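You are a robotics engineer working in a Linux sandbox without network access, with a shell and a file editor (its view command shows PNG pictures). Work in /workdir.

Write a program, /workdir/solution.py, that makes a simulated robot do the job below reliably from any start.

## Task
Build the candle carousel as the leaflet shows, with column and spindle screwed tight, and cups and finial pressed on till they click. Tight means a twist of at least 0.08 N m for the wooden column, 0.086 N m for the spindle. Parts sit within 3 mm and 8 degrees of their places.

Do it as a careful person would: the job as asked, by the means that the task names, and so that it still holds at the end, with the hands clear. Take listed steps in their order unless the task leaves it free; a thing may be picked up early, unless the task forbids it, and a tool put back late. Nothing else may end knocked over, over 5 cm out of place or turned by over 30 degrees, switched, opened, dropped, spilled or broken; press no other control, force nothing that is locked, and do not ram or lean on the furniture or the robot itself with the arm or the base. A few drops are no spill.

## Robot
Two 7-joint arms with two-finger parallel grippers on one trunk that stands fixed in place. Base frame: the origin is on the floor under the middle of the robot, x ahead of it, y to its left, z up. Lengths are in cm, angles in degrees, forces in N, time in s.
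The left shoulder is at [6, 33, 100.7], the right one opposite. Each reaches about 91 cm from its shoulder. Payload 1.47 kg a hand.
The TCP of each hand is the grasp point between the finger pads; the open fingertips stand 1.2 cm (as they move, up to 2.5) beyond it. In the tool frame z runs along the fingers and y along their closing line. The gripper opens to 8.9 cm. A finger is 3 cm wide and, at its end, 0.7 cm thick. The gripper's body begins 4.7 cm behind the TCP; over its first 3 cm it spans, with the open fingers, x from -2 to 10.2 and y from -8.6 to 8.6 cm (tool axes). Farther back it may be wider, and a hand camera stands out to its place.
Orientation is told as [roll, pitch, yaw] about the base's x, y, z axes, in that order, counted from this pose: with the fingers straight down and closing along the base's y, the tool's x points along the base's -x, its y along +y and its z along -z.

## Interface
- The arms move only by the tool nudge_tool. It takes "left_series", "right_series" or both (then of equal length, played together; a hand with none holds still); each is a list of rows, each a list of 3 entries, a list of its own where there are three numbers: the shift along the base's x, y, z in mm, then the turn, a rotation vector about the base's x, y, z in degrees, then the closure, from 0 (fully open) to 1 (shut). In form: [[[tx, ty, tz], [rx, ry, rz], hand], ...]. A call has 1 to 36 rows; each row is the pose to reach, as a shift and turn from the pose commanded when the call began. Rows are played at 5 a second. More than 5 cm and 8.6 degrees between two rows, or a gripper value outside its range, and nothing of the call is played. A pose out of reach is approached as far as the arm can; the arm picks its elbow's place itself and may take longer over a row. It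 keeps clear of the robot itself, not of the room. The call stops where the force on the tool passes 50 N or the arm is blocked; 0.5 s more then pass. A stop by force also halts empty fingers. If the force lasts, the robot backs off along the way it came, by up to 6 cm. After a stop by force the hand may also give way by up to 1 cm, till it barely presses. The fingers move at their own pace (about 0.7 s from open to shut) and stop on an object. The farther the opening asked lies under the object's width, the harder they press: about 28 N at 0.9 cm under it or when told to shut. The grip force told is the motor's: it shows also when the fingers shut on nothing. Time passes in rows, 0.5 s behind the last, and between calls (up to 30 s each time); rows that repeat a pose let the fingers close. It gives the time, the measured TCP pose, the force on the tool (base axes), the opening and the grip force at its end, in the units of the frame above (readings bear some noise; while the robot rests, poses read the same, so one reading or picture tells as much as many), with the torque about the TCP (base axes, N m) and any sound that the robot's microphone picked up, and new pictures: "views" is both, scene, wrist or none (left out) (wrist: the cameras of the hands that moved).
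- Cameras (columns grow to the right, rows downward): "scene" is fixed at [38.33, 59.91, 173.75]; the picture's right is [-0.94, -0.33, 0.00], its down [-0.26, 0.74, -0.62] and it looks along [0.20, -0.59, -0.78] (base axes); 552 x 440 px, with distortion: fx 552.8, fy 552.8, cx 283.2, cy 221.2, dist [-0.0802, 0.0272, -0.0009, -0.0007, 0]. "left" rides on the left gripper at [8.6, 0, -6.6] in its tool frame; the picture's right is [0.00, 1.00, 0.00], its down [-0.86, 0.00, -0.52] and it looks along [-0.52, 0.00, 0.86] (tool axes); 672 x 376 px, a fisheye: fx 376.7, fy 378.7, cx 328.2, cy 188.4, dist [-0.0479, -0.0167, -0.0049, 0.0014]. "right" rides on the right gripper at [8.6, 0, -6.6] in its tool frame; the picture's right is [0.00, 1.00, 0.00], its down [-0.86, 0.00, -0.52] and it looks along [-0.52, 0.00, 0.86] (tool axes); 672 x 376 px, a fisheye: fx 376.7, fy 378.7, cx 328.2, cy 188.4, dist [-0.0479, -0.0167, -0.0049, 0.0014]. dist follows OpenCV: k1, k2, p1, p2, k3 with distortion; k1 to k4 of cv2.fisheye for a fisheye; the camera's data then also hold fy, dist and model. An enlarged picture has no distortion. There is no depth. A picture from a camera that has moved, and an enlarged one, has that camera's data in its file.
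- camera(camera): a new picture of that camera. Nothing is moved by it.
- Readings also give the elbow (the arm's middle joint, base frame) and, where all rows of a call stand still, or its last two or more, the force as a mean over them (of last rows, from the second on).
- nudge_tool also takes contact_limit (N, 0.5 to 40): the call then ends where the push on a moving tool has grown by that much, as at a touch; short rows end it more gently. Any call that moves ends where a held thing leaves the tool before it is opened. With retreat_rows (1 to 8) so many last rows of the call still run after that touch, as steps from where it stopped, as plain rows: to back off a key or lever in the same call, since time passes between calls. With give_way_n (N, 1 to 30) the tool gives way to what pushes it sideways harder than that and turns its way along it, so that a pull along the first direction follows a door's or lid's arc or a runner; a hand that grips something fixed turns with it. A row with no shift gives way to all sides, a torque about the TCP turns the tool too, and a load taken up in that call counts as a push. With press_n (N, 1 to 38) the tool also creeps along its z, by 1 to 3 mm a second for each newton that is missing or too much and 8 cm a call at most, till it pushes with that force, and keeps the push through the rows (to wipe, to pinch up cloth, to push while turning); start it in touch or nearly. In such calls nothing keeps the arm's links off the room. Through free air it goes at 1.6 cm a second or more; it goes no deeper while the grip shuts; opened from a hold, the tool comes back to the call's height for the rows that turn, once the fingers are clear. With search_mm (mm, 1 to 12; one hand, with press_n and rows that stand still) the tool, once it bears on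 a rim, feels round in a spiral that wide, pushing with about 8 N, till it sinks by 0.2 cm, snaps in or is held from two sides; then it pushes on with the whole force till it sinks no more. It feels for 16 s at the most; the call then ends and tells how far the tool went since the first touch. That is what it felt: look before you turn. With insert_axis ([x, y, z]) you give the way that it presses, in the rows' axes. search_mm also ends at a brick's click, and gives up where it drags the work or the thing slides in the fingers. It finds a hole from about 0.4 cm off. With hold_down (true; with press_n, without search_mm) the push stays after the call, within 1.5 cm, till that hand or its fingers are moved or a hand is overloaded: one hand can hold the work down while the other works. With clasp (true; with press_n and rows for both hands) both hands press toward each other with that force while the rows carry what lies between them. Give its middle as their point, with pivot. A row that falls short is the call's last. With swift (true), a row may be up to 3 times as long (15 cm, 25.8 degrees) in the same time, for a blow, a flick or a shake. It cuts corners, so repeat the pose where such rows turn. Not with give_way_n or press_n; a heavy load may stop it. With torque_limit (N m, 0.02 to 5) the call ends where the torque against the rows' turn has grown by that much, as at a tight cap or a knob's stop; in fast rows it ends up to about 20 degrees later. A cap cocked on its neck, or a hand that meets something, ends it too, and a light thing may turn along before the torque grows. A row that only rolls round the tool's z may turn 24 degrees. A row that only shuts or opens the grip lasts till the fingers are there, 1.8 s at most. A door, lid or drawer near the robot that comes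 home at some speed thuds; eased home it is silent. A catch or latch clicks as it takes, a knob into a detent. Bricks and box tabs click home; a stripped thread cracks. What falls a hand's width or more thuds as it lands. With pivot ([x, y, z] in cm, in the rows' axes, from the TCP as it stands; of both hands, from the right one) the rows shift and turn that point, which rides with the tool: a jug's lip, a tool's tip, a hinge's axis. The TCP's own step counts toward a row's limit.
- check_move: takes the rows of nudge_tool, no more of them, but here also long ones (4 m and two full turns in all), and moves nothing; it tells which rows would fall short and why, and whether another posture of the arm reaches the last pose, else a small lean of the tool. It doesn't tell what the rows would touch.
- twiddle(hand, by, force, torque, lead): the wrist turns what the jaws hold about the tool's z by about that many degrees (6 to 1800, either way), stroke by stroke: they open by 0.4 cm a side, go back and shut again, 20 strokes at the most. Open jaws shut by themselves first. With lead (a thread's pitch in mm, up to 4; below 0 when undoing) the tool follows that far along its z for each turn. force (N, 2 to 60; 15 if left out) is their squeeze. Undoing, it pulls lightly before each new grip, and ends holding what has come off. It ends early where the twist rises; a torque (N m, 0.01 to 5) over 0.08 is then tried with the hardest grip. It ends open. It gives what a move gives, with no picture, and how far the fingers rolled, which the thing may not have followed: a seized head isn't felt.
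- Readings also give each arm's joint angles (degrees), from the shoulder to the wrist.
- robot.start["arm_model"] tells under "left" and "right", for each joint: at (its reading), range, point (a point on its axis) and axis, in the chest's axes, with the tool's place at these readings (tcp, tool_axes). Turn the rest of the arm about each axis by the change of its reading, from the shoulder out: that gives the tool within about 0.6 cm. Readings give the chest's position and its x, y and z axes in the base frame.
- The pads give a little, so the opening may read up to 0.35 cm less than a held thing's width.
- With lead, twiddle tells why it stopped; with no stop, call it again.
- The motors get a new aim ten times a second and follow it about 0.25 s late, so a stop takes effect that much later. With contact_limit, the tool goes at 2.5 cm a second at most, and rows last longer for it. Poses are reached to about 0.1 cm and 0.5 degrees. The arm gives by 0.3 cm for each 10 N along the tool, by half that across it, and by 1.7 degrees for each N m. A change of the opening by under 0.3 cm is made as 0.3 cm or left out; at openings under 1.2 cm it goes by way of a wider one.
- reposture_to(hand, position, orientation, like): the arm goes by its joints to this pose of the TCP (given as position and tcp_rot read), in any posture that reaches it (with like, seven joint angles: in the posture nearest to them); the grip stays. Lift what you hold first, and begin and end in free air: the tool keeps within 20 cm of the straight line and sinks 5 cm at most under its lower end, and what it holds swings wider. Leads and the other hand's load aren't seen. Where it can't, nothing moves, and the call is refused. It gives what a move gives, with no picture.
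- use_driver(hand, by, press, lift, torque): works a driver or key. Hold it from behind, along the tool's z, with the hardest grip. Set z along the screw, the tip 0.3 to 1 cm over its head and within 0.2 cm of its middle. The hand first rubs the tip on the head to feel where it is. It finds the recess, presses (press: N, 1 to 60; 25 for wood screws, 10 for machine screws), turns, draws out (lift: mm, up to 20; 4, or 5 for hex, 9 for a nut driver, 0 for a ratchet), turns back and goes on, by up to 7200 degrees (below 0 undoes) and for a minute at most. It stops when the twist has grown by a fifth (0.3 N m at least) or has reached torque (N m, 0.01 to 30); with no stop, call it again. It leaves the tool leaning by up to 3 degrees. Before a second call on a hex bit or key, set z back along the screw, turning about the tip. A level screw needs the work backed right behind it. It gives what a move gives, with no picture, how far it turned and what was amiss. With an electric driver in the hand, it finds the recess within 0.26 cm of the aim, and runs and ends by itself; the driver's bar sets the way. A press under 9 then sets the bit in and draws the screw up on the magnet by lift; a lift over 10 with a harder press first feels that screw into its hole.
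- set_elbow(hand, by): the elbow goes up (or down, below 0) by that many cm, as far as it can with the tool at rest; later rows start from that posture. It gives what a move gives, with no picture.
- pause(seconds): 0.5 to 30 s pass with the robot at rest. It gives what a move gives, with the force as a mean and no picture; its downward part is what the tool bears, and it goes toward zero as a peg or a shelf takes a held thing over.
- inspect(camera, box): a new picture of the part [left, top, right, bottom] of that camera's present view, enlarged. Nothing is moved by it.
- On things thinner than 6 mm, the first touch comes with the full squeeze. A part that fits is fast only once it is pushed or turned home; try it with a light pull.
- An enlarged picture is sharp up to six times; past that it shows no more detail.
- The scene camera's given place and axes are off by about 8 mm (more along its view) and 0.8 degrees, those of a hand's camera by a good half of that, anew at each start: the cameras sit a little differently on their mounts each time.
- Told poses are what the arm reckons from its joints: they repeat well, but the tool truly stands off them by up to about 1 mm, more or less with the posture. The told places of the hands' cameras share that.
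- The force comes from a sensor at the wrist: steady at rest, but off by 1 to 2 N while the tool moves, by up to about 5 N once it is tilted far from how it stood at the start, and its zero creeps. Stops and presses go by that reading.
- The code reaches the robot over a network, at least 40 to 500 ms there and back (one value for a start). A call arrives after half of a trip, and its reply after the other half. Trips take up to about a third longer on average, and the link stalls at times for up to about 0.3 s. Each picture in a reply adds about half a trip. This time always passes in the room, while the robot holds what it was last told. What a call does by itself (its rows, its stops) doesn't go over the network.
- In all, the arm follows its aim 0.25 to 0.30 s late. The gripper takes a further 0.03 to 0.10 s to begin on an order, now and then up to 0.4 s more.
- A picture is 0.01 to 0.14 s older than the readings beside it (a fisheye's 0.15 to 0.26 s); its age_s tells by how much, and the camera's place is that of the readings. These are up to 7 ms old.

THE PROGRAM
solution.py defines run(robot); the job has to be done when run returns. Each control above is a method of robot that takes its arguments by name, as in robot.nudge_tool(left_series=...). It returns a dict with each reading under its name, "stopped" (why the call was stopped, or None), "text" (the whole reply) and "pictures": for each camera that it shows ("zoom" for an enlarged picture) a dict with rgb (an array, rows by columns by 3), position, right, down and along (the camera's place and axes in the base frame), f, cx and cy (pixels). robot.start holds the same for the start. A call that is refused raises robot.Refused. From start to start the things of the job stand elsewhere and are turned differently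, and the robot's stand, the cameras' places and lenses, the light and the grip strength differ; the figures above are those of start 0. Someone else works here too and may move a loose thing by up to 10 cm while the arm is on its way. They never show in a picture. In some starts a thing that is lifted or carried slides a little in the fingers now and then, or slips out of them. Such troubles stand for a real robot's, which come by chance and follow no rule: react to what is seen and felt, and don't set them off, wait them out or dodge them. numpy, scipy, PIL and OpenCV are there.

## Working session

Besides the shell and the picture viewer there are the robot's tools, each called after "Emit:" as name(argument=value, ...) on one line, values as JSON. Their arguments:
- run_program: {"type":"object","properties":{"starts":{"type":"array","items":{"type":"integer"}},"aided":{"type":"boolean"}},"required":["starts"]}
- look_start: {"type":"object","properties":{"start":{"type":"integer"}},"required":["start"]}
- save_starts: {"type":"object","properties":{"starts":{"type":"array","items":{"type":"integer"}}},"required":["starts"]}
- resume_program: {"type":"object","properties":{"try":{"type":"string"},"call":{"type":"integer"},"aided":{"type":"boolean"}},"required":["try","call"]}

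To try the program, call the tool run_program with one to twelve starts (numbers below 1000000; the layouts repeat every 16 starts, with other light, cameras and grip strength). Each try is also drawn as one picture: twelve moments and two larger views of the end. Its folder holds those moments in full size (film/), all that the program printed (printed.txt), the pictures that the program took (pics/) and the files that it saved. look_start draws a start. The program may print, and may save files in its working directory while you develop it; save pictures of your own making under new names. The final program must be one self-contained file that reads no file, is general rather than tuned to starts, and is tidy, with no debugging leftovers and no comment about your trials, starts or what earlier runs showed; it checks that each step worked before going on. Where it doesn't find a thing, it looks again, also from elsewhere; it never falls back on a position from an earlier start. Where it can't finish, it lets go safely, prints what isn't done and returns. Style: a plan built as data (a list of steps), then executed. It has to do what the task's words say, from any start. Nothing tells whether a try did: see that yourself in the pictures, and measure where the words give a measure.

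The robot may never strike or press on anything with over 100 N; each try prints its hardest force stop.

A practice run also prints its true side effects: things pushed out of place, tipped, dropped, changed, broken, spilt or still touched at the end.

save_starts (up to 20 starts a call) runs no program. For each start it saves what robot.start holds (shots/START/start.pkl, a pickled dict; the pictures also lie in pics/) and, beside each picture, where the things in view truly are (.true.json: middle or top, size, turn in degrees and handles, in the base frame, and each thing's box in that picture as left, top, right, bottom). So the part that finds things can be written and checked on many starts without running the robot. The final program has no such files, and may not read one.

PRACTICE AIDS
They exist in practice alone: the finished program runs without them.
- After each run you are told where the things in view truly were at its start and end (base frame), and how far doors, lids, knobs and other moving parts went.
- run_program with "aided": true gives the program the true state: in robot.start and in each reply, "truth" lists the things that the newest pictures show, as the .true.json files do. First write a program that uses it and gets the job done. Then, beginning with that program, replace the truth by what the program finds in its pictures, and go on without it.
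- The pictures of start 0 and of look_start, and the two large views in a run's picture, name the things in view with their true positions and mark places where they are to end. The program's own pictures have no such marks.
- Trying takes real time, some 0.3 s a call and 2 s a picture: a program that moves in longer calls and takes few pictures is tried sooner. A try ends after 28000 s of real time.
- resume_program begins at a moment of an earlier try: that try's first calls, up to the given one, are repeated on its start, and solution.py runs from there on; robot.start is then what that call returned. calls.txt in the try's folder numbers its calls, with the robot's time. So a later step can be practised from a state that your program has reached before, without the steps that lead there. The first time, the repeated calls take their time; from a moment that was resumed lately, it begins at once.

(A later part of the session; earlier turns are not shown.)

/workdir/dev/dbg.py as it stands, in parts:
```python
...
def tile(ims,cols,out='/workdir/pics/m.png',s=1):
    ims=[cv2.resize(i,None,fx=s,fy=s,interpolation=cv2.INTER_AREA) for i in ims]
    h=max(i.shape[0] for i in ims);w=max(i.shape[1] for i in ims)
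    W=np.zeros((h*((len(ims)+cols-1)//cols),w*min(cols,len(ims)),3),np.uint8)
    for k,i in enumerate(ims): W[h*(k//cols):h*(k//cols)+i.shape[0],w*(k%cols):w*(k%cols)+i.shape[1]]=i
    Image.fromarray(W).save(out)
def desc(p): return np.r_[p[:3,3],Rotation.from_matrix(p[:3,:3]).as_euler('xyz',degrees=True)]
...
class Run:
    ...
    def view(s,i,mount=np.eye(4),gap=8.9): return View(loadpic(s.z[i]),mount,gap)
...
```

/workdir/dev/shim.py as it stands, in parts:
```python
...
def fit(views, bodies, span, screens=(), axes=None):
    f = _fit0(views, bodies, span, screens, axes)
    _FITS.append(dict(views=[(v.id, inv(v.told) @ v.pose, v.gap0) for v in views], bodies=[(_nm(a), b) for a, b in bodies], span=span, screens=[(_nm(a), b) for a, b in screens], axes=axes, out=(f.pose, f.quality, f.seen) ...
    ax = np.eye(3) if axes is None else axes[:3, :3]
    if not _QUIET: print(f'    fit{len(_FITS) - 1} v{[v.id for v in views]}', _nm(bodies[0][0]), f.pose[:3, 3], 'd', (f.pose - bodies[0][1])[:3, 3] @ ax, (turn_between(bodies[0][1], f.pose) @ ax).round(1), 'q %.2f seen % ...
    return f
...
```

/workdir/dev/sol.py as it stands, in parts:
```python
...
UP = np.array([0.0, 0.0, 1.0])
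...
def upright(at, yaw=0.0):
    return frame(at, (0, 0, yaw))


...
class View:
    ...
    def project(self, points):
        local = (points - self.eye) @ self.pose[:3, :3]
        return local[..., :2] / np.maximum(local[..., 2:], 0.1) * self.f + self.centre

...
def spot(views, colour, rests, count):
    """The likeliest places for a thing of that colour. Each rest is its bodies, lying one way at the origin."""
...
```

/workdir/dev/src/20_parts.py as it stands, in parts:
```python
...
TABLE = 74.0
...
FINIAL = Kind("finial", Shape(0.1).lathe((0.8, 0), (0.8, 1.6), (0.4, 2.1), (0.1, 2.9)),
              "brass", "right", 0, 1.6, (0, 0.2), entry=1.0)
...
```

```bash
cd /workdir && ./sm '013_*'; echo; ./lg 013_start9 . 200 | tail -40; cat dev/dbg.py dev/sf.py; nproc; free -g
```

```text
##### 013_start0
0 arms to their places #0:
1 find the base #2:
2 right camera #6:
3 find the right side's parts #14:
4 left camera #20:
5 find the left side's parts #30:
6 base within reach #34: 4.79 (30,0)
7 tree 1 #43: 4.8 (345,0) lowered [0.05 -0.02 0.64] felt [-0.06 0.08 -0.04] check tree [-0.01 0.01 -0.12] 0.2 0.96
8 tree 2 #60: 4.69 (285,0) lowered [0.03 -0.02 0.68] felt [0.35 0.4 0.09] check tree [0.07 0.02 0.13] 0.6 0.89
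9 tree 3 #76: 4.6 (345,5) lowered [0.03 0.01 0.57] felt [-0.06 0.02 -0.06] check tree [-0.1 0.04 -0.19] 0.3 0.88
10 base to the work site #92:
11 cup 1 #92: 4.15 (150,10) lowered [0.1 0.05 0.85] <snap> pressed True [0.09 0. -0.2] check cup [-0.06 0.03 0.08] 0.6 0.93
12 cup 2 #108: 3.8 (75,0) lowered [0.03 0.03 0.9] <snap> pressed True [0.07 0.04 -0.22] check cup [0.03 0.04 0.04] 0.9 0.92
13 cup 3 #124: 3.62 (150,0) lowered [0.06 -0.02 0.87] pressed False [0.12 -0.06 0.23] check cup [-0.04 0.05 0.45] 3.8 0.94
14 column #140: 4.79 (75,0) lowered [-0.01 0.11 0.32] felt [-0.42 0.26 0.28] tw1029 check column [0.02 -0.02 0.08] 0.5 0.9
15 disc #158: 4.17 (345,15) lowered [0. 0.04 -0.08] check disc [-0.05 -0.03 -0.01] 0.6 0.89
16 spindle #174: 4.6 (90,5) lowered [0.03 -0.06 0.85] felt [0.02 -0.07 0.81] tw1070 tw1080 tw10 check spindle [0. 0.04 0.1] 0.6 0.96
17 candle 1 #199: 3.3 (75,30) lowered [-0.02 -0.01 1.18] felt [-0.21 0.09 -0.13] check candle [-0.01 0.05 -0.12] 0.3 0.95
18 candle 2 #215: 4.6 (75,5) lowered [-0.06 0.06 1.03] felt [0.04 -0.07 -0.29] check candle [-0.01 0.02 -0.29] 0.5 0.92
19 candle 3 #231: 4.39 (90,5) lowered [0.01 0. 1.8] felt [0.05 0.06 0.26] check candle [-0.03 -0.04 0.05] 1.1 0.95
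20 hub #248: 4.8 (30,0) lowered [0.05 0.03 -0.16] check hub [0.06 0. -0.03] 0.2 0.92
21 vane 1 #265: 4.14 (0,5) lowered [-0.01 -0.03 -0.07] check vane [-0.05 0.02 0.01] 3.4 0.94
22 vane 2 #280: 2.35 (0,0) lowered [0.03 0.01 0.02] check vane [0.04 -0.06 0.01] 1.8 0.93
23 vane 3 #295: 2.42 (180,0) lowered [0.05 -0.03 0.11] check vane [0.08 -0.08 0.16] 2.8 0.82
24 vane 4 #311: 2.49 (180,0) lowered [0.07 0.07 0.95] felt [0.04 -0.15 0.08] check vane [0.15 0.01 0.22] 1.0 0.93
25 vane 5 #328: 2.48 (180,0) lowered [0.07 0.02 0.12] check vane [0.06 0.1 0.15] 2.7 0.84
26 vane 6 #343: 2.49 (0,0) lowered [0.02 0.05 0.98] felt [0. -0.07 0.03] check vane [0.04 0.04 0.11] 1.2 0.91
27 finial #359: 2.4 (0,35) lowered [0.03 -0.09 0.52] pressed False [0.03 -0.03 0.06] check finial [-0.39 0.19 0.27] 3.5 0.67
== end real 1339 cpu 31 pics 96
##### 013_start13
0 arms to their places #0:
1 find the base #2:
2 right camera #6:
3 find the right side's parts #14:
4 left camera #20:
5 find the left side's parts #30:
6 base within reach #36: 4.8 (30,0)
7 tree 1 #45: 4.54 (0,5) lowered [-0. -0.01 0.01] check tree [0.04 0.03 -0.05] 0.2 0.96
8 tree 2 #62: 4.8 (330,0) lowered [-0. -0.04 0.62] felt [-0.11 0.36 0.04] check tree [-0. 0.11 -0.03] 0.3 0.88
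9 tree 3 #78: 4.2 (345,15) lowered [0. -0. -0.01] check tree [-0.07 -0.02 -0.05] 0.3 0.89
10 base to the work site #93: 4.8 (30,0)
11 cup 1 #104: 4.12 (150,10) lowered [0.03 -0.1 1.14] <snap> pressed True [0.06 -0.12 0.07] check cup [-0.04 -0.05 0.18] 0.7 0.95
12 cup 2 #121: 3.8 (75,0) lowered [0.1 -0. 1.08] <snap> pressed True [0.21 -0.06 -0.1] check cup [0.05 0.04 0.06] 0.8 0.93
13 cup 3 #137: 3.59 (150,0) lowered [0.12 -0.05 0.85] <snap> pressed True [0.1 -0.09 -0.23] check cup [-0.2 0.14 -0.14] 0.8 0.96
14 column #153: 4.8 (75,0) lowered [0.03 -0.04 0.33] felt [0. 0.24 0.29] tw1029 check column [-0. -0.02 0.08] 0.6 0.88
15 disc #175: 4.31 (315,10) lowered [-0.01 0.01 1.63] felt [-0.11 -0.03 -0.21] check disc [0.09 -0. -0.13] 0.8 0.91
16 spindle #192: 4.8 (90,0) lowered [-0.02 -0.03 0.82] felt [-0.02 -0.17 0.82] tw1060 tw1080 tw30 check spindle [-0.05 0.05 0.2] 0.3 0.97
17 candle 1 #213: 3.2 (75,30) lowered [-0.01 -0.02 -0.07] check candle [0.03 0.04 -0.08] 0.2 0.97
18 candle 2 #228: 4.43 (75,5) lowered [0.02 -0.01 1.1] felt [0.05 0.05 -0.24] check candle [-0.05 0.01 -0.26] 0.1 0.97
19 candle 3 #244: 4.4 (75,5) lowered [0.03 -0.04 1.17] felt [-0.07 -0.09 -0.23] check candle [0.03 0.04 -0.27] 0.4 0.9
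20 hub #261: 4.46 (30,5) lowered [-0.02 0. 0.04] check hub [-0.07 -0. 0.05] 0.6 0.92
21 vane 1 #278: 4.19 (0,5) lowered [0.07 0.01 1.1] felt [-0.03 0.15 0.01] check vane [-0.06 0.25 0.] 2.6 0.94
22 vane 2 #294: 2.42 (0,5) lowered [0.01 0.02 0.9] felt [0.04 -0.02 0.01] check vane [-0.07 -0.01 0.05] 2.4 0.83
23 vane 3 #310: 2.4 (0,0) lowered [0.01 0.01 -0.05] check vane [0.03 -0.03 0.06] 1.7 0.93
24 vane 4 #326: 2.54 (180,0) lowered [0.07 0.03 0.99] felt [0.11 0.04 0.1] check vane [0.14 0.03 0.22] 3.4 0.74
25 vane 5 #343: 2.59 (180,0) lowered [0.01 0.09 0.19] check vane [0.1 0.14 0.22] 2.6 0.92
26 vane 6 #358: 2.33 (0,0) lowered [0.04 0.05 0.07] Stopped: the hub can't be made out. Not done: vane 6,finial
== end real 1338 cpu 32 pics 94
##### 013_start2
0 arms to their places #0:
1 find the base #2:
2 right camera #6:
3 find the right side's parts #14:
4 left camera #18:
5 find the left side's parts #28:
6 base within reach #32: 4.8 (45,0)
7 tree 1 #41: 4.8 (345,0) lowered [0.03 0. 0.63] felt [-0.05 0.04 -0.02] check tree [-0.04 0.08 -0.11] 0.4 0.89
8 tree 2 #58: 4.7 (285,0) lowered [-0.01 0.02 0.01] check tree [0.03 -0.02 -0.01] 0.3 0.89
9 tree 3 #73: 4.8 (345,0) lowered [-0.01 0.01 0.55] felt [-0.11 0.07 -0.03] check tree [-0.1 0.02 -0.17] 0.4 0.93
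10 base to the work site #89: 4.8 (45,0)
11 cup 1 #100: 4.23 (150,10) lowered [0.02 -0.1 0.94] <snap> pressed True [0.02 -0.06 -0.11] check cup [-0.05 -0.06 0.14] 0.6 0.95
12 cup 2 #117: 3.8 (90,0) lowered [0.01 0.01 0.85] <snap> pressed True [0.08 -0.01 -0.23] check cup [0.06 0.05 0.05] 0.8 0.93
13 cup 3 #133: 3.69 (150,0) lowered [0.04 -0.04 0.9] <snap> pressed True [0.16 -0.14 -0.48] check cup [-0.03 -0.01 -0.01] 0.8 0.92
14 column #149: 4.8 (105,0) lowered [0.05 0.01 0.28] felt [-0.42 0.54 0.25] tw1028 check column [0.01 -0.02 0.09] 0.6 0.89
15 disc #171: 4.77 (315,0) lowered [0.03 0.04 1.8] felt [-0.1 0.03 -0.11] check disc [0.03 -0.01 -0.09] 0.5 0.91
16 spindle #188: 4.4 (105,10) lowered [0.02 -0.11 0.85] felt [-0.07 -0.14 0.87] tw1080 tw1080 tw1 check spindle [-0.03 0.01 0.14] 0.3 0.95
17 candle 1 #213: 2.66 (90,40) lowered [0.11 -0.12 1.24] felt [0.05 -0.08 -0.09] check candle [-0.01 0.05 -0.07] 0.2 0.98
18 candle 2 #229: 4.6 (90,5) lowered [-0.03 -0.01 1.08] felt [-0.1 0.02 -0.23] check candle [0. -0.06 -0.25] 0.2 0.94
19 candle 3 #245: 3.73 (105,10) lowered [0.01 -0.03 1.08] felt [-0.27 0.21 -0.24] check candle [-0.01 -0.01 -0.26] 1.4 0.92
20 hub #262: 4.42 (345,5) lowered [0.04 0.05 -0.01] check hub [-0.04 -0.02 0.] 0.4 0.94
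21 vane 1 #279: 4.28 (0,5) lowered [-0.02 0.05 0.] check vane [-0.03 0.06 0.05] 2.8 0.97
22 vane 2 #294: 2.47 (0,0) lowered [0.03 -0.02 0.01] check vane [0.02 -0.07 0.05] 2.6 0.95
23 vane 3 #310: 2.54 (180,0) lowered [0.12 -0.01 0.23] felt [0.06 -0.19 0.18] check vane [0.1 -0.17 0.28] 0.8 0.94
24 vane 4 #326: 2.65 (180,0) lowered [0.07 0. 0.98] felt [0.23 0.06 0.08] check vane [0.18 0.04 0.2] 2.4 0.94
25 vane 5 #342: 2.33 (180,0) lowered [0.01 0.1 1.02] felt [0.13 0.21 0.13] check vane [0.07 0.17 0.24] 1.0 0.97
26 vane 6 #358: 2.29 (0,0) lowered [0.06 0.02 0.02] check vane [0.05 0.04 0.17] 1.5 0.93
27 finial #374: 4.8 (345,0) lowered [0.02 -0. 0.77] <snap> pressed True [-0.08 -0.14 -0.3] Stopped: the spindle can't be made out. Not done: finial
== end real 1517 cpu 32 pics 96
##### 013_start9
0 arms to their places #0:
1 find the base #2:
2 right camera #6:
3 find the right side's parts #14: Stopped: not found: finial. Not done: find the right side's parts,left camera,find the left side's parts,base within reach,tree 1,tree 2,tree 3,base t
== end real 51 cpu 4 pics 10

== step 0 arms to their places call 0 real 0 cpu 0
 #1 repos t 3.5 [58.86,44.19,103.69] [-0.1,0.1,-168.3] F [0.0,0.0,0.2] T [0.02,0.0,0.01] g 8.88 q [-12,12,1,90,0,77,0]
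 #2 repos t 6.9 [58.8,-44.27,103.71] [0.0,0.0,168.0] F [-0.4,-0.2,0.7] T [0.03,-0.06,0.01] g 8.88 q [-11,12,-2,90,0,77,0]
== step 1 find the base call 2 real 5 cpu 0
 #3 nudge right_s=27 t 12.9 [66.63,-16.59,100.68] [0.0,19.9,-165.0] F [0.2,0.0,0.9] T [-0.04,0.04,0.0] g 8.88 q [6,15,11,98,-4,47,3]
 #5 nudge right_s=14 t 16.5 [66.73,-6.93,100.68] [0.1,20.2,-157.0] F [0.6,-0.2,1.2] T [-0.02,0.14,0.02] g 8.88 q [12,22,14,89,-7,49,5]
 detect base [72.37 -9.54 75.07] [-0.09 0.08 0.] 0.75 1.0 0.77 1.0
== step 2 right camera call 6 real 15 cpu 2
 #7 nudge right_s=11 t 21.0 [65.8,-11.8,99.83] [0.0,29.9,-160.4] F [0.3,0.0,1.1] T [-0.05,0.1,-0.01] g 8.88 q [8,12,13,109,-5,29,3]
 #9 nudge right_s=17 t 25.1 [72.38,-11.92,90.11] [0.0,15.1,-90.5] F [-0.2,-0.3,0.7] T [0.03,-0.01,0.01] g 8.88 q [0,50,25,59,-5,69,-73]
 #11 nudge right_s=17 t 29.2 [72.12,-9.56,90.21] [0.3,5.9,-160.5] F [-0.3,0.1,0.8] T [-0.02,-0.05,-0.01] g 8.88 q [16,47,6,60,-5,67,2]
 #13 nudge right_s=17 t 33.3 [70.72,-7.62,90.0] [-0.2,15.0,129.2] F [-0.5,0.4,0.4] T [-0.07,-0.09,0.0] g 8.88 q [33,48,-12,60,-6,68,77]
 fit6 v[2] base [72.11 -9.61 75.05] d [-0.26 -0.06 1.05] [0. 0. -0.1] q 0.78 seen 1.00 TRUE dxy [-0.49 -0.41] z [74.0,77.2] yaw -95.0 tilt 0
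 fit7 v[3] base [72.55 -9.41 75.2] d [0.18 0.13 1.2] [0. 0. -0.] q 0.77 seen 1.00 TRUE dxy [-0.05 -0.21] z [74.0,77.2] yaw -95.0 tilt 0
 fit8 v[4] base [72.66 -9.41 75.18] d [0.3 0.14 1.18] [0. 0. -0.1] q 0.84 seen 1.00 TRUE dxy [0.06 -0.21] z [74.0,77.2] yaw -95.0 tilt 0
 fit9 v[5] base [72.36 -9.45 75.17] d [-0.01 0.09 1.17] [0. 0. -0.2] q 0.84 seen 1.00 TRUE dxy [-0.24 -0.25] z [74.0,77.2] yaw -95.0 tilt 0
 fit10 v[2] base [72.45 -9.39 73.81] d [0.01 0. -0.06] [0. -0. -0.] q 0.79 seen 1.00 TRUE dxy [-0.15 -0.19] z [74.0,77.2] yaw -95.0 tilt 0
 fit11 v[3] base [72.45 -9.39 73.88] d [0. -0. 0.02] [0. -0. 0.] q 0.77 seen 1.00 TRUE dxy [-0.15 -0.19] z [74.0,77.2] yaw -95.0 tilt 0
 fit12 v[4] base [72.45 -9.39 73.87] d [0. 0.01 0.01] [0. 0. 0.] q 0.84 seen 1.00 TRUE dxy [-0.15 -0.19] z [74.0,77.2] yaw -95.0 tilt 0
 fit13 v[5] base [72.45 -9.4 73.85] d [-0. -0.01 -0.01] [-0. 0. -0.] q 0.83 seen 1.00 TRUE dxy [-0.15 -0.2] z [74.0,77.2] yaw -95.0 tilt 0
 fit14 v[2] base [72.45 -9.39 73.82] d [0. 0. -0.06] [0. -0. -0.] q 0.78 seen 1.00 TRUE dxy [-0.15 -0.19] z [74.0,77.2] yaw -95.0 tilt 0
 fit15 v[3] base [72.45 -9.39 73.89] d [0. -0. 0.02] [0. -0. 0.] q 0.76 seen 1.00 TRUE dxy [-0.15 -0.19] z [74.0,77.2] yaw -95.0 tilt 0
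 fit16 v[4] base [72.45 -9.39 73.88] d [0. 0.01 0.01] [0. -0. 0.] q 0.85 seen 1.00 TRUE dxy [-0.15 -0.19] z [74.0,77.2] yaw -95.0 tilt 0
 fit17 v[5] base [72.45 -9.4 73.86] d [-0. -0.01 -0.01] [-0. 0. -0.] q 0.83 seen 1.00 TRUE dxy [-0.15 -0.2] z [74.0,77.2] yaw -95.0 tilt 0
 fit18 v[2] base [72.45 -9.39 73.81] d [0. 0. -0.06] [0. -0. -0.] q 0.79 seen 1.00 TRUE dxy [-0.15 -0.19] z [74.0,77.2] yaw -95.0 tilt 0
 fit19 v[3] base [72.45 -9.39 73.89] d [0. -0. 0.02] [0. -0. 0.] q 0.77 seen 1.00 TRUE dxy [-0.15 -0.19] z [74.0,77.2] yaw -95.0 tilt 0
 fit20 v[4] base [72.45 -9.39 73.88] d [0. 0.01 0.01] [0. -0. 0.] q 0.85 seen 1.00 TRUE dxy [-0.15 -0.19] z [74.0,77.2] yaw -95.0 tilt 0
 fit21 v[5] base [72.45 -9.4 73.86] d [-0. -0.01 -0.01] [-0. 0. -0.] q 0.83 seen 1.00 TRUE dxy [-0.15 -0.2] z [74.0,77.2] yaw -95.0 tilt 0
 mount [-0.14 -0.27 1.26] [0.26 0.04 0.57] [72.45 -9.39 73.87] -5.396765096928226 0.5907694311346392
== step 3 find the right side's parts call 14 real 33 cpu 3
 #15 nudge right_s=21 t 39.0 [69.59,-24.22,100.72] [0.2,20.0,-172.3] F [-0.2,0.1,1.1] T [-0.04,0.01,-0.02] g 8.88 q [10,18,-2,94,0,48,0]
 #17 nudge right_s=18 t 43.3 [69.52,-39.68,100.71] [0.0,20.1,173.9] F [-0.1,0.6,0.9] T [-0.11,0.0,-0.03] g 8.88 q [1,17,-8,95,3,48,-2]
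 detect vane holder [59.87 -35.56 73.86] [-0.07 -0.07 0.01] 0.82 0.93 0.83 0.8
 detect hub [76.89 -26.01 73.7] [0.08 0.11 -0.01] 0.77 1.0 0.73 1.0
 detect disc [76.37 -38.33 73.93] [-0.09 -0.01 -0.] 0.84 1.0 0.78 1.0
 #19 nudge right_s=15 t 48.0 [77.51,-31.96,100.72] [0.1,20.2,-179.3] F [-0.3,0.5,1.1] T [-0.09,-0.01,-0.03] g 8.88 q [4,34,-5,70,3,56,-1]
 #21 nudge right_s=22 t 53.2 [65.62,-49.3,100.68] [0.0,20.2,164.9] F [-0.2,0.5,0.8] T [-0.09,-0.01,-0.03] g 8.88 q [-5,13,-12,101,4,46,-3]
Stopped: not found: finial. Not done: find the right side's parts,left camera,find the left side's parts,base within reach,tree 1,tree 2,tree 3,base to the work site,cup 1,cup 2,cup 3,column,disc,spin
== end real 51 cpu 4 pics 10 
import glob,json,sys,os,time,pickle
import numpy as np, cv2
from PIL import Image
np.set_printoptions(precision=3,suppress=True,linewidth=170)
def build(extra=()):
    return ''.join(open(f).read() for f in sorted(glob.glob('/workdir/dev/src/*.py'))+list(extra))
open('/workdir/dev/sol.py','w').write(build())
sys.path.insert(0,'/workdir/dev')
import sol
from sol import *
def loadpic(path):
    d=json.load(open(path.replace('.png','.json'))); d['rgb']=np.array(Image.open(path).convert('RGB')); return d
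def overlay(v,bodies,screens=(),im=None,col=(0,255,255)):
    im=(255*(v.rgb/255.)**.75).astype(np.uint8) if im is None else im
    t=Trace(v,bodies,screens)
    for p,w in zip(t.pixels()[0],t.weights):
        cv2.circle(im,(int(p[0]*16),int(p[1]*16)),14,col if w>.5 else (255,0,255),-1,cv2.LINE_AA,4)
    return im
def tile(ims,cols,out='/workdir/pics/m.png',s=1):
    ims=[cv2.resize(i,None,fx=s,fy=s,interpolation=cv2.INTER_AREA) for i in ims]
    h=max(i.shape[0] for i in ims);w=max(i.shape[1] for i in ims)
    W=np.zeros((h*((len(ims)+cols-1)//cols),w*min(cols,len(ims)),3),np.uint8)
    for k,i in enumerate(ims): W[h*(k//cols):h*(k//cols)+i.shape[0],w*(k%cols):w*(k%cols)+i.shape[1]]=i
    Image.fromarray(W).save(out)
def desc(p): return np.r_[p[:3,3],Rotation.from_matrix(p[:3,:3]).as_euler('xyz',degrees=True)]
KINDS={k.name:k for k in list(vars(sol).values()) if isinstance(k,Kind)}
class Run:
    def __init__(s,name):
        s.dir=sorted(glob.glob('/workdir/runs/'+name))[-1]
        s.d=pickle.load(open(s.dir+'/dump.pkl','rb')); s.z=sorted(glob.glob(s.dir+'/pics/*_zoom.png'),key=lambda p:int(os.path.basename(p).split('_')[0]))
    def view(s,i,mount=np.eye(4),gap=8.9): return View(loadpic(s.z[i]),mount,gap)
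    def get(s,k):
        f=s.d['fits'][k]
        return [s.view(*v) for v in f['views']],[(KINDS[n].shape,p) for n,p in f['bodies']],f['span'],[(KINDS[n].shape.solids,p) for n,p in f['screens'] if n],f['axes']
    def show(s,k,refit=False,span=None):
        views,bodies,sp,screens,axes=s.get(k)
        pose=s.d['fits'][k]['out'][0]
        if refit or span is not None:
            f=fit(views,bodies,sp if span is None else span,screens,axes); pose=f.pose; print(k,desc(pose),'q %.2f seen %.2f'%(f.quality,f.seen))
        b=[(sh,pose@inv(bodies[0][1])@p) for sh,p in bodies]
        im=overlay(views[0],b,screens); cv2.putText(im,str(k),(5,25),0,.8,(255,255,0),2); return im
# sf.py run k1 k2 ... : overlays of fits
from dbg import *
a=sys.argv[1:]; refit='-r' in a; a=[x for x in a if x!='-r']; ims=[]
for x in a:
    if not x.isdigit(): r=Run(x)
    else: ims.append(r.show(int(x),refit))
n=len(ims); tile(ims,2 if n<=4 else 3,s=1 if n<=4 else .75)
2
               total        used        free      shared  buff/cache   available
Mem:               3           0           3           0           0           3
Swap:              0           0           0
```

View /workdir/start0/pics/000_scene.png

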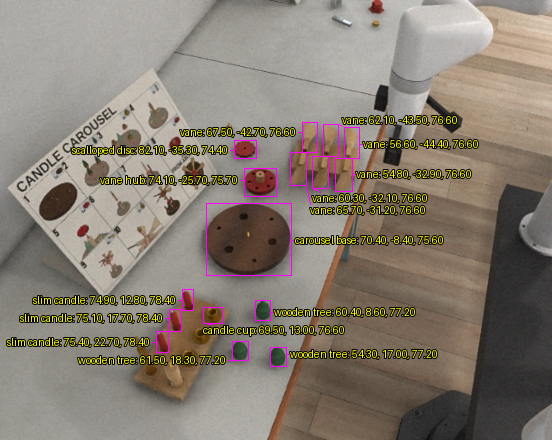

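```bash
cd /workdir/dev && cat > /tmp/a.py <<'E'
from dbg import *
r=Run('013_start9')
m=r.d['states'][3]['arms']['right'][0]
views=[r.view(i,m) for i in (6,7,8,9)]
for n in (2,3,4):
    for b in spot(views[:n],'brass',[[(FINIAL.shape,upright(TABLE*UP))]],5):
        at=b[0][1][:3,3]
        near=sorted(views[:n], key=lambda view: norm(view.project(at) - view.size / 2))[:2]
        f=fit(near[:1],b,(1.5,1.5,.4,0,0,0))
        print(n,at,desc(f.pose),f.quality,f.seen)
tile([v.rgb for v in views],2)
E
PYTHONPATH=. python3 /tmp/a.py
```

```text
Traceback (most recent call last):
  File "/tmp/a.py", line 1, in <module>
    from dbg import *
  File "/workdir/dev/dbg.py", line 2, in <module>
    import numpy as np, cv2
ModuleNotFoundError: No module named 'cv2'
```

View /workdir/pics/m.png

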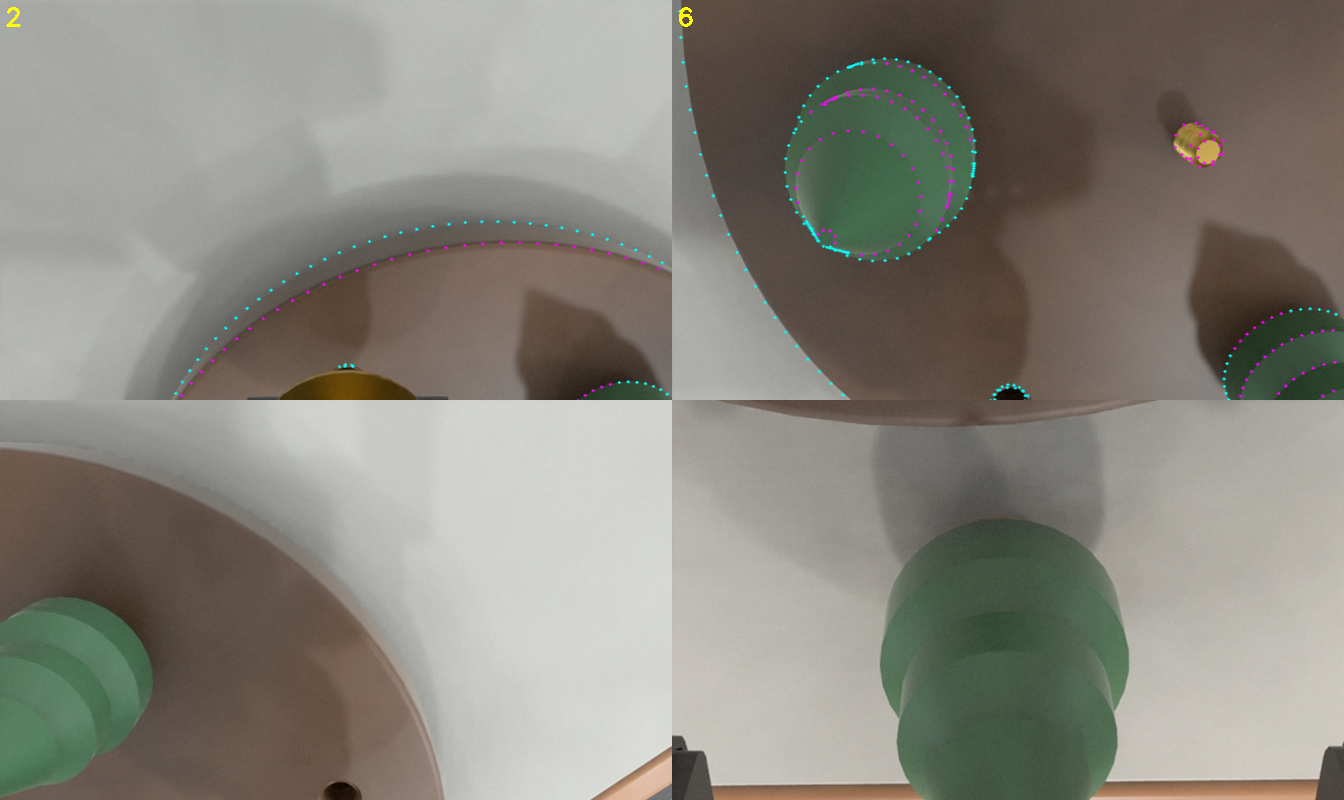

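```bash
cd /workdir/dev && cp /tmp/a.py t.py && python3 t.py
```

```text
2 [ 76. -46.  74.] [ 76.188 -46.232  73.962  -0.      0.     -0.   ] 0.46756202502769856 1.0
3 [ 76. -46.  74.] [ 76.188 -46.232  73.962  -0.      0.     -0.   ] 0.46756202502769856 1.0
4 [ 76. -46.  74.] [ 76.188 -46.232  73.962  -0.      0.     -0.   ] 0.46756202502769856 1.0
```

View /workdir/pics/m.png

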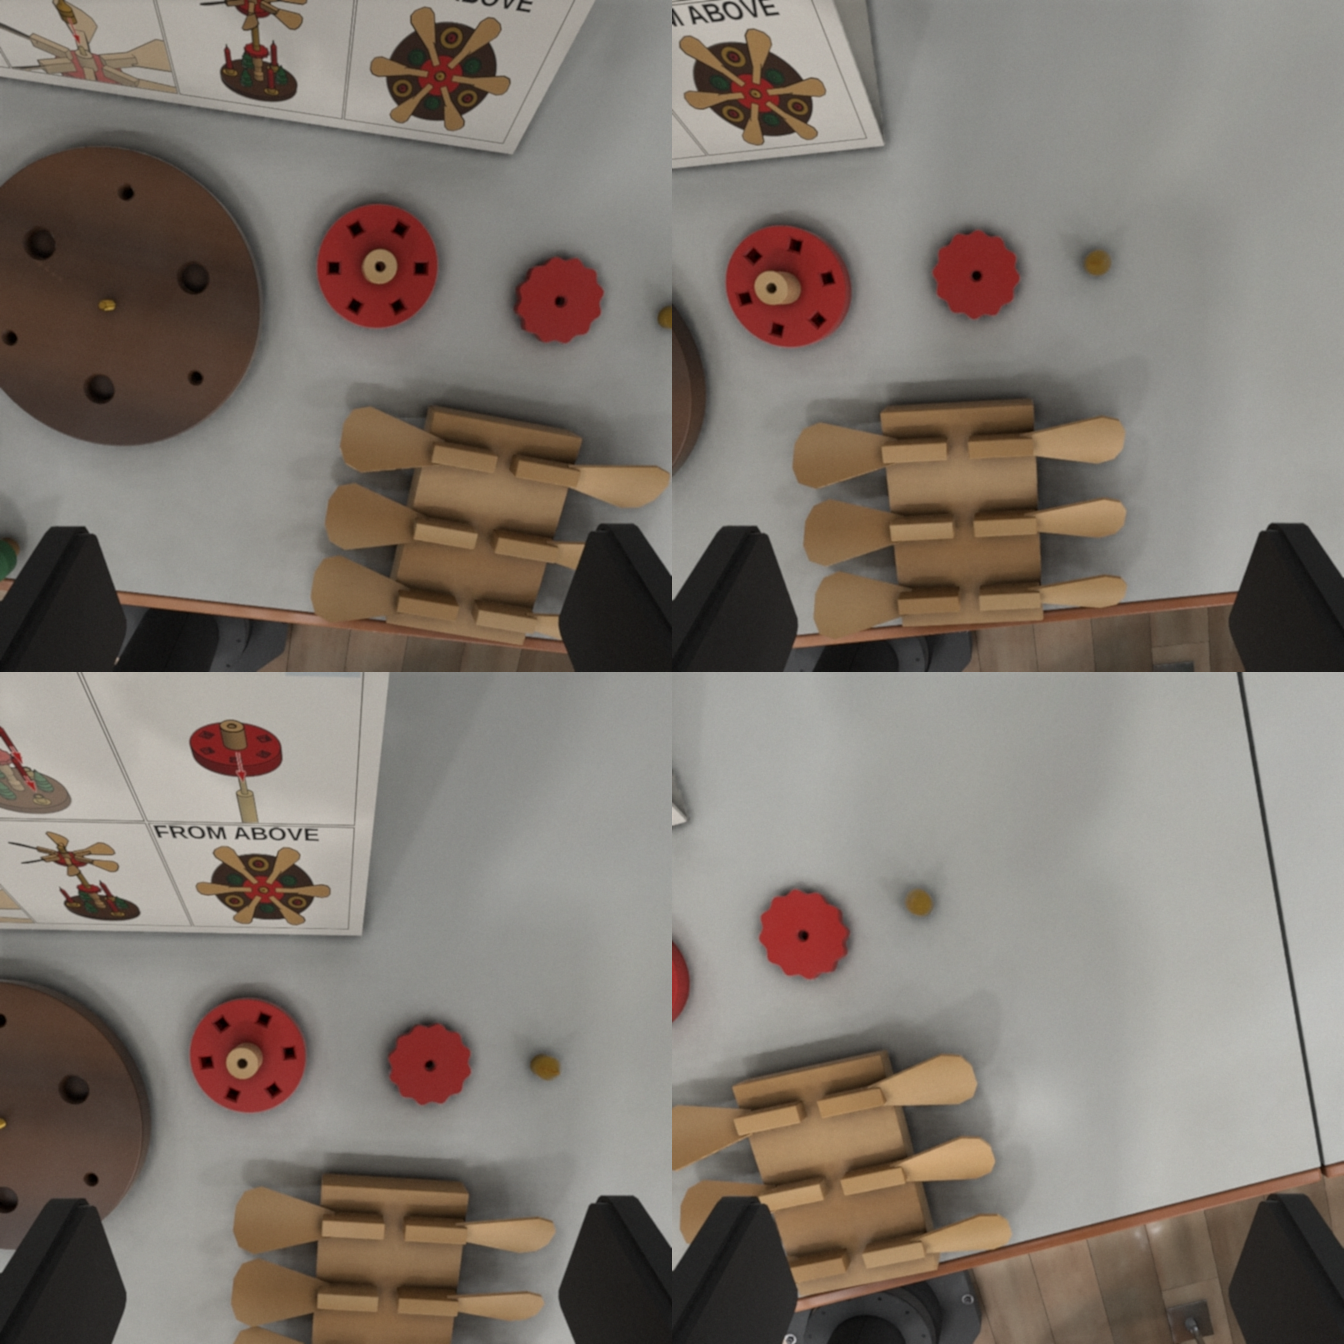

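```bash
cd /workdir && ./lg 013_start13 'step 24' 170 | grep -v '#'; ./lg 013_start2 'step 27' 200;  ./lg 013_start0 'step 27' 330
```

```text
== step 24 vane 4 call 326 real 1211 cpu 27
 plan vane 2.54 (180,0)
 fit155 v[82] vane [55.25 -37.51 75.11] d [0.06 0.21 0.01] [0.1 -0. 0.1] q 0.92 seen 0.91 TRUE dxy [0.06 0.02] z [75.1,78.0] yaw -90.0 tilt 0
 fit156 v[83] vane [57.3 -3.46 99.24] d [-0.03 -0.01 -0.07] [0. 0.8 0.] q 0.86 seen 0.23 TRUE dxy [0.19 -0.05] z [99.1,102.2] yaw 171.0 tilt 1
 fit157 v[84,83] hub [60.01 -3.86 95.85] d [-0.05 0.04 -0.05] [0.3 -0.3 0.] q 0.73 seen 0.19 TRUE dxy [0.11 -0.02] z [95.8,99.4] yaw -70.0 tilt 1
 lowered [0.07 0.03 0.99]
 felt [0.11 0.04 0.1]
 fit158 v[85] vane [57.4 -3.36 96.29] d [0.04 0.01 0.05] [1. -2.7 -0.5] q 0.74 seen 0.83 TRUE dxy [0.12 -0.09] z [95.7,99.3] yaw 170.0 tilt 3
 fit159 v[85] hub [60.01 -3.83 95.78] d [0. 0.03 -0.07] [0. -0.1 -0.2] q 0.73 seen 0.25 TRUE dxy [0.12 0.01] z [95.8,99.4] yaw -70.0 tilt 1
 check vane [0.14 0.03 0.22] 3.4 0.74
== step 25 vane 5 call 343 real 1258 cpu 29
 plan vane 2.59 (180,0)
 fit160 v[86] vane [60.76 -37.5 75.13] d [0.07 0.17 0.03] [0. -0. 0.1] q 0.88 seen 0.91 TRUE dxy [0.08 0.03] z [75.1,78.0] yaw -90.0 tilt 0
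 fit161 v[87] vane [58.23 -5.99 99.03] d [0.03 -0.01 -0.03] [0. 0.4 0.] q 0.90 seen 0.31 TRUE dxy [0.12 0.01] z [98.9,102.2] yaw -129.0 tilt 2
 fit162 v[88,87] hub [60.01 -3.83 95.77] d [-0. 0. -0.01] [0.9 -0.1 -0.] q 0.71 seen 0.16 TRUE dxy [0.11 -0.01] z [95.8,99.4] yaw -70.0 tilt 1
 lowered [0.01 0.09 0.19]
 fit163 v[89] vane [58.32 -5.87 96.26] d [0.07 0.03 -0.01] [2.8 -1.9 -0.5] q 0.92 seen 0.81 TRUE dxy [0.11 -0.] z [95.7,99.2] yaw -130.0 tilt 3
 fit164 v[89] hub [60. -3.84 95.76] d [-0.01 -0.01 -0.01] [0.8 -0.2 -0.6] q 0.71 seen 0.22 TRUE dxy [0.09 -0.04] z [95.9,99.3] yaw -70.0 tilt 0
 check vane [0.1 0.14 0.22] 2.6 0.92
== step 26 vane 6 call 358 real 1299 cpu 30
 plan vane 2.33 (0,0)
 fit165 v[90] vane [66.2 -37.52 75.] d [0.01 0.11 -0.1] [0.5 -0.2 0.1] q 0.83 seen 1.00 TRUE dxy [0.01 -0.1] z [75.1,78.0] yaw -90.0 tilt 0
 fit166 v[91] vane [61.03 -6.47 98.98] d [0.03 -0.02 -0.06] [-0. 0.9 -0.] q 0.76 seen 0.82 TRUE dxy [0.12 -0.07] z [99.0,102.1] yaw -70.0 tilt 1
 fit167 v[92,91] hub [59.95 -3.79 95.71] d [-0.05 0.05 -0.05] [-0.4 0.3 -0.3] q 0.46 seen 0.31 TRUE dxy [0.05 0.02] z [95.9,99.3] yaw -70.0 tilt 0
 lowered [0.04 0.05 0.07]
 fit168 v[93] vane [60.86 -6.38 96.2] d [-0.07 -0.02 0.11] [1.7 1. -0.2] q 0.85 seen 1.00 TRUE dxy [0.11 -0.04] z [95.8,99.2] yaw -71.0 tilt 3
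 fit169 v[93] hub [59.94 -3.76 95.87] d [-0.01 0.02 0.16] [1. 0.2 -4.] q 0.42 seen 0.27 TRUE dxy [0.04 -0.09] z [95.9,99.3] yaw -71.0 tilt 0
Stopped: the hub can't be made out. Not done: vane 6,finial
== end real 1338 cpu 32 pics 94 
== step 27 finial call 374 real 1437 cpu 31
 plan finial 4.8 (345,0)
 #375 nudge right_s=36 t 1256.5 [70.47,-45.33,81.5] [0.2,0.1,165.4] F [-0.5,0.3,0.1] T [-0.06,-0.05,-0.02] g 4.09 q [-6,46,-6,75,5,59,1]
 #376 nudge right_s=6 t 1258.6 [70.63,-46.64,80.8] [0.3,0.1,164.8] F [-0.3,0.6,-0.4] T [-0.1,-0.02,-0.02] g 4.09 q [-8,48,-6,74,5,59,1]
 fit162 v[92] finial [70.64 -46.62 73.73] d [-0.04 0.02 -0.27] [-0. 0. 0.] q 0.86 seen 1.00 
 #378 nudge right_s=1 t 1261.0 [70.64,-46.65,80.59] [0.0,-0.3,164.8] F [-0.5,0.9,-0.3] T [-0.15,-0.04,0.0] g 2.88 q [-8,48,-6,73,5,59,0]
 #379 nudge right_s=8 contact=6 t 1263.5 [70.65,-46.68,76.52] [0.0,-0.3,164.8] F [-0.2,0.8,-0.2] T [-0.14,0.01,-0.01] g 2.88 q [-8,52,-6,74,6,55,0]
 #380 nudge right_s=2 t 1265.1 [70.65,-46.69,76.54] [0.0,-0.3,164.8] F [-0.4,1.0,-0.1] T [-0.16,-0.03,0.0] g 1.61 q [-8,52,-6,74,6,55,0]
 #381 nudge right_s=5 t 1267.0 [70.59,-46.68,79.01] [0.0,-0.3,164.8] F [-0.4,0.6,-0.7] T [-0.1,-0.02,-0.02] g 1.61 q [-8,49,-6,74,5,58,0]
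 #382 nudge right_s=36 t 1275.3 [58.63,-4.17,104.57] [0.4,-0.2,-146.0] F [-0.6,0.5,-0.3] T [-0.1,-0.07,-0.01] g 1.61 q [22,27,11,69,-5,85,-2]
 #383 nudge right_s=6 t 1277.3 [58.3,-2.9,104.83] [0.3,-0.2,-144.5] F [-0.3,0.5,-0.5] T [-0.1,-0.01,-0.02] g 1.61 q [23,28,11,67,-6,86,-3]
 fit163 v[93] finial [58.12 -2.93 101.93] d [-0.2 -0.04 0.11] [-0. 0.1 0.] q 0.91 seen 0.61 
 fit164 v[94,93] spindle [59.26 -2.27 84.93] d [0.02 0.01 0.04] [-0. -0. 0.] q 0.48 seen 0.22 
 #386 nudge right_s=6 t 1281.0 [59.34,-2.14,104.85] [0.3,-0.2,-144.5] F [0.0,0.3,-0.4] T [-0.07,0.04,-0.02] g 1.61 q [23,31,11,61,-6,88,-2]
 #387 nudge right_s=1 t 1282.1 [59.34,-2.14,104.95] [0.3,-0.2,-144.5] F [-0.3,0.3,-0.4] T [-0.07,0.0,-0.01] g 1.61 q [23,31,11,61,-6,88,-2]
 #388 nudge right_s=17 contact=3 t 1286.0 [59.4,-2.15,102.91] [0.3,-0.2,-144.5] F [-0.4,0.0,0.2] T [-0.03,0.0,-0.01] g 1.61 stopped in row 14 (right touch q [23,31,11,65,-6,85,-2]
 lowered [0.02 -0. 0.77]
 #389 nudge right_s=10 press_n=30 search_=2 insert_=[0,0,-1] t 1293.4 [59.25,-2.33,101.84] [0.2,1.2,-144.2] F [-0.9,0.3,0.8] T [-0.06,0.05,-0.01] g 1.55 the right tool went since the first touch: [-0.
 pressed True [-0.08 -0.14 -0.3]
 #390 nudge right_s=2 t 1294.9 [59.34,-2.31,101.78] [0.2,1.2,-144.2] F [-0.2,0.4,-0.2] T [-0.09,-0.01,-0.02] g 2.88 q [22,28,11,71,-6,80,-3]
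 #391 nudge right_s=8 t 1297.5 [59.36,-2.3,105.76] [0.2,1.2,-144.2] F [0.1,0.4,-0.2] T [-0.07,0.04,-0.01] g 2.88 q [23,30,11,62,-6,87,-3]
 fit165 v[95] finial [59.1 -2.3 99.17] d [-0.02 0.02 0.24] [-1.3 2. -0.] q 0.89 seen 1.00 
 fit166 v[95] spindle [59.2 -2.31 84.95] d [-0.06 -0.04 0.02] [0. -0. 0.] q 0.42 seen 0.21 
Stopped: the spindle can't be made out. Not done: finial
== end real 1517 cpu 32 pics 96 
== step 27 finial call 359 real 1255 cpu 30
 plan finial 2.4 (0,35)
 #360 nudge right_s=36 t 1097.2 [88.33,-41.21,81.05] [0.0,34.9,180.0] F [-0.6,-0.2,-0.2] T [0.01,-0.07,-0.01] g 4.08 q [-11,67,9,54,-6,25,-5]
 #361 nudge right_s=4 t 1098.7 [88.32,-41.19,81.06] [0.1,34.9,-180.0] F [-1.0,-0.1,-0.1] T [0.0,-0.12,-0.01] g 4.08 q [-11,67,9,54,-6,25,-5]
 fit158 v[92] finial [88.95 -40.89 73.89] d [0.04 0.23 -0.11] [0. 0. -0.] q 0.89 seen 1.00 
 #363 nudge right_s=1 t 1100.5 [88.31,-40.92,80.98] [-0.1,35.4,179.9] F [-0.7,-0.1,0.2] T [0.01,-0.05,-0.01] g 2.89 q [-11,66,9,55,-6,24,-5]
 #364 nudge right_s=8 contact=6 t 1102.7 [88.28,-40.94,76.99] [-0.1,35.4,179.9] F [-0.7,0.0,-0.2] T [0.0,-0.08,-0.02] g 2.89 q [-10,71,9,52,-6,21,-5]
 #365 nudge right_s=2 t 1104.0 [88.27,-40.94,77.01] [-0.1,35.4,179.9] F [-0.4,0.0,-0.1] T [0.0,-0.05,-0.02] g 1.6 q [-10,71,9,52,-6,21,-5]
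 #366 nudge right_s=5 t 1105.7 [88.27,-40.96,79.54] [-0.1,35.4,179.9] F [-0.7,-0.2,-0.5] T [0.01,-0.09,-0.02] g 1.6 q [-11,68,9,54,-6,23,-5]
 #367 nudge right_s=36 t 1113.7 [61.29,-8.25,103.9] [0.0,35.3,-152.1] F [-0.8,-0.2,-0.1] T [0.03,-0.07,-0.04] g 1.6 q [-4,3,28,117,3,25,-6]
 #368 nudge right_s=9 t 1116.2 [58.02,-4.27,105.25] [0.1,35.3,-148.4] F [-0.7,-0.5,-0.2] T [0.06,-0.08,-0.02] g 1.6 q [-2,0,30,118,4,27,-6]
 fit159 v[93] finial [58.6 -3.83 102.2] d [-0.02 -0.01 -0.02] [0. -1.5 0.] q 0.87 seen 0.68 
 fit160 v[94,93] spindle [59.69 -3.1 85.16] d [0.08 0.12 0.09] [0. 0. 0.] q 0.47 seen 0.17 
 #371 nudge right_s=6 t 1118.9 [59.05,-3.54,105.32] [-0.1,36.9,-149.0] F [-0.6,-0.3,-0.4] T [0.05,-0.08,-0.03] g 1.6 q [-1,2,30,117,2,25,-3]
 #372 nudge right_s=1 t 1119.8 [58.94,-3.59,105.3] [-0.2,36.4,-148.6] F [-0.5,-0.3,-0.3] T [0.06,-0.05,-0.02] g 1.6 q [-1,2,30,117,2,26,-5]
 #373 nudge right_s=17 contact=3 t 1123.3 [59.05,-3.68,103.03] [-0.1,36.5,-148.7] F [0.7,-1.3,-0.9] T [0.02,-0.06,-0.02] g 1.6 stopped in row 14 (right touch q [-1,3,30,119,1,22,-3]
 lowered [0.03 -0.09 0.52]
 #374 nudge right_s=10 press_n=30 search_=2 insert_=[0,0,-1] t 1140.9 [59.01,-3.6,102.56] [0.4,37.0,-149.3] F [1.0,-3.6,8.2] T [0.0,-0.1,-0.04] g 1.6 the right tool went since the first touch: [-0.04,0.03,-0.01] q [0,3,29,120,-2,20,0]
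 pressed False [0.03 -0.03 0.06]
 #375 nudge right_s=2 t 1143.0 [59.01,-3.63,102.57] [0.5,37.0,-149.2] F [-0.4,-0.4,0.0] T [0.07,-0.04,0.0] g 2.89 q [0,3,29,120,-2,20,0]
 #376 nudge right_s=8 t 1145.5 [58.85,-3.48,105.9] [0.3,36.5,-148.3] F [-0.5,-0.5,-0.1] T [0.07,-0.06,-0.01] g 2.89 q [0,1,29,116,2,26,-4]
 fit161 v[95] finial [60.03 -3.05 99.58] d [0.36 0.1 0.07] [-2.2 3. 0.] q 0.67 seen 1.00 
 fit162 v[95] spindle [59.67 -3.18 85.01] d [-0.02 -0.08 -0.15] [-0. -0. 0.] q 0.52 seen 0.17 
 check finial [-0.39 0.19 0.27] 3.5 0.67
== end real 1339 cpu 31 pics 96 
```

```bash
cd /workdir/dev && python3 sf.py 013_start13 167 169 013_start2 164 166 013_start0 160 161
```

```text
(no output)
```

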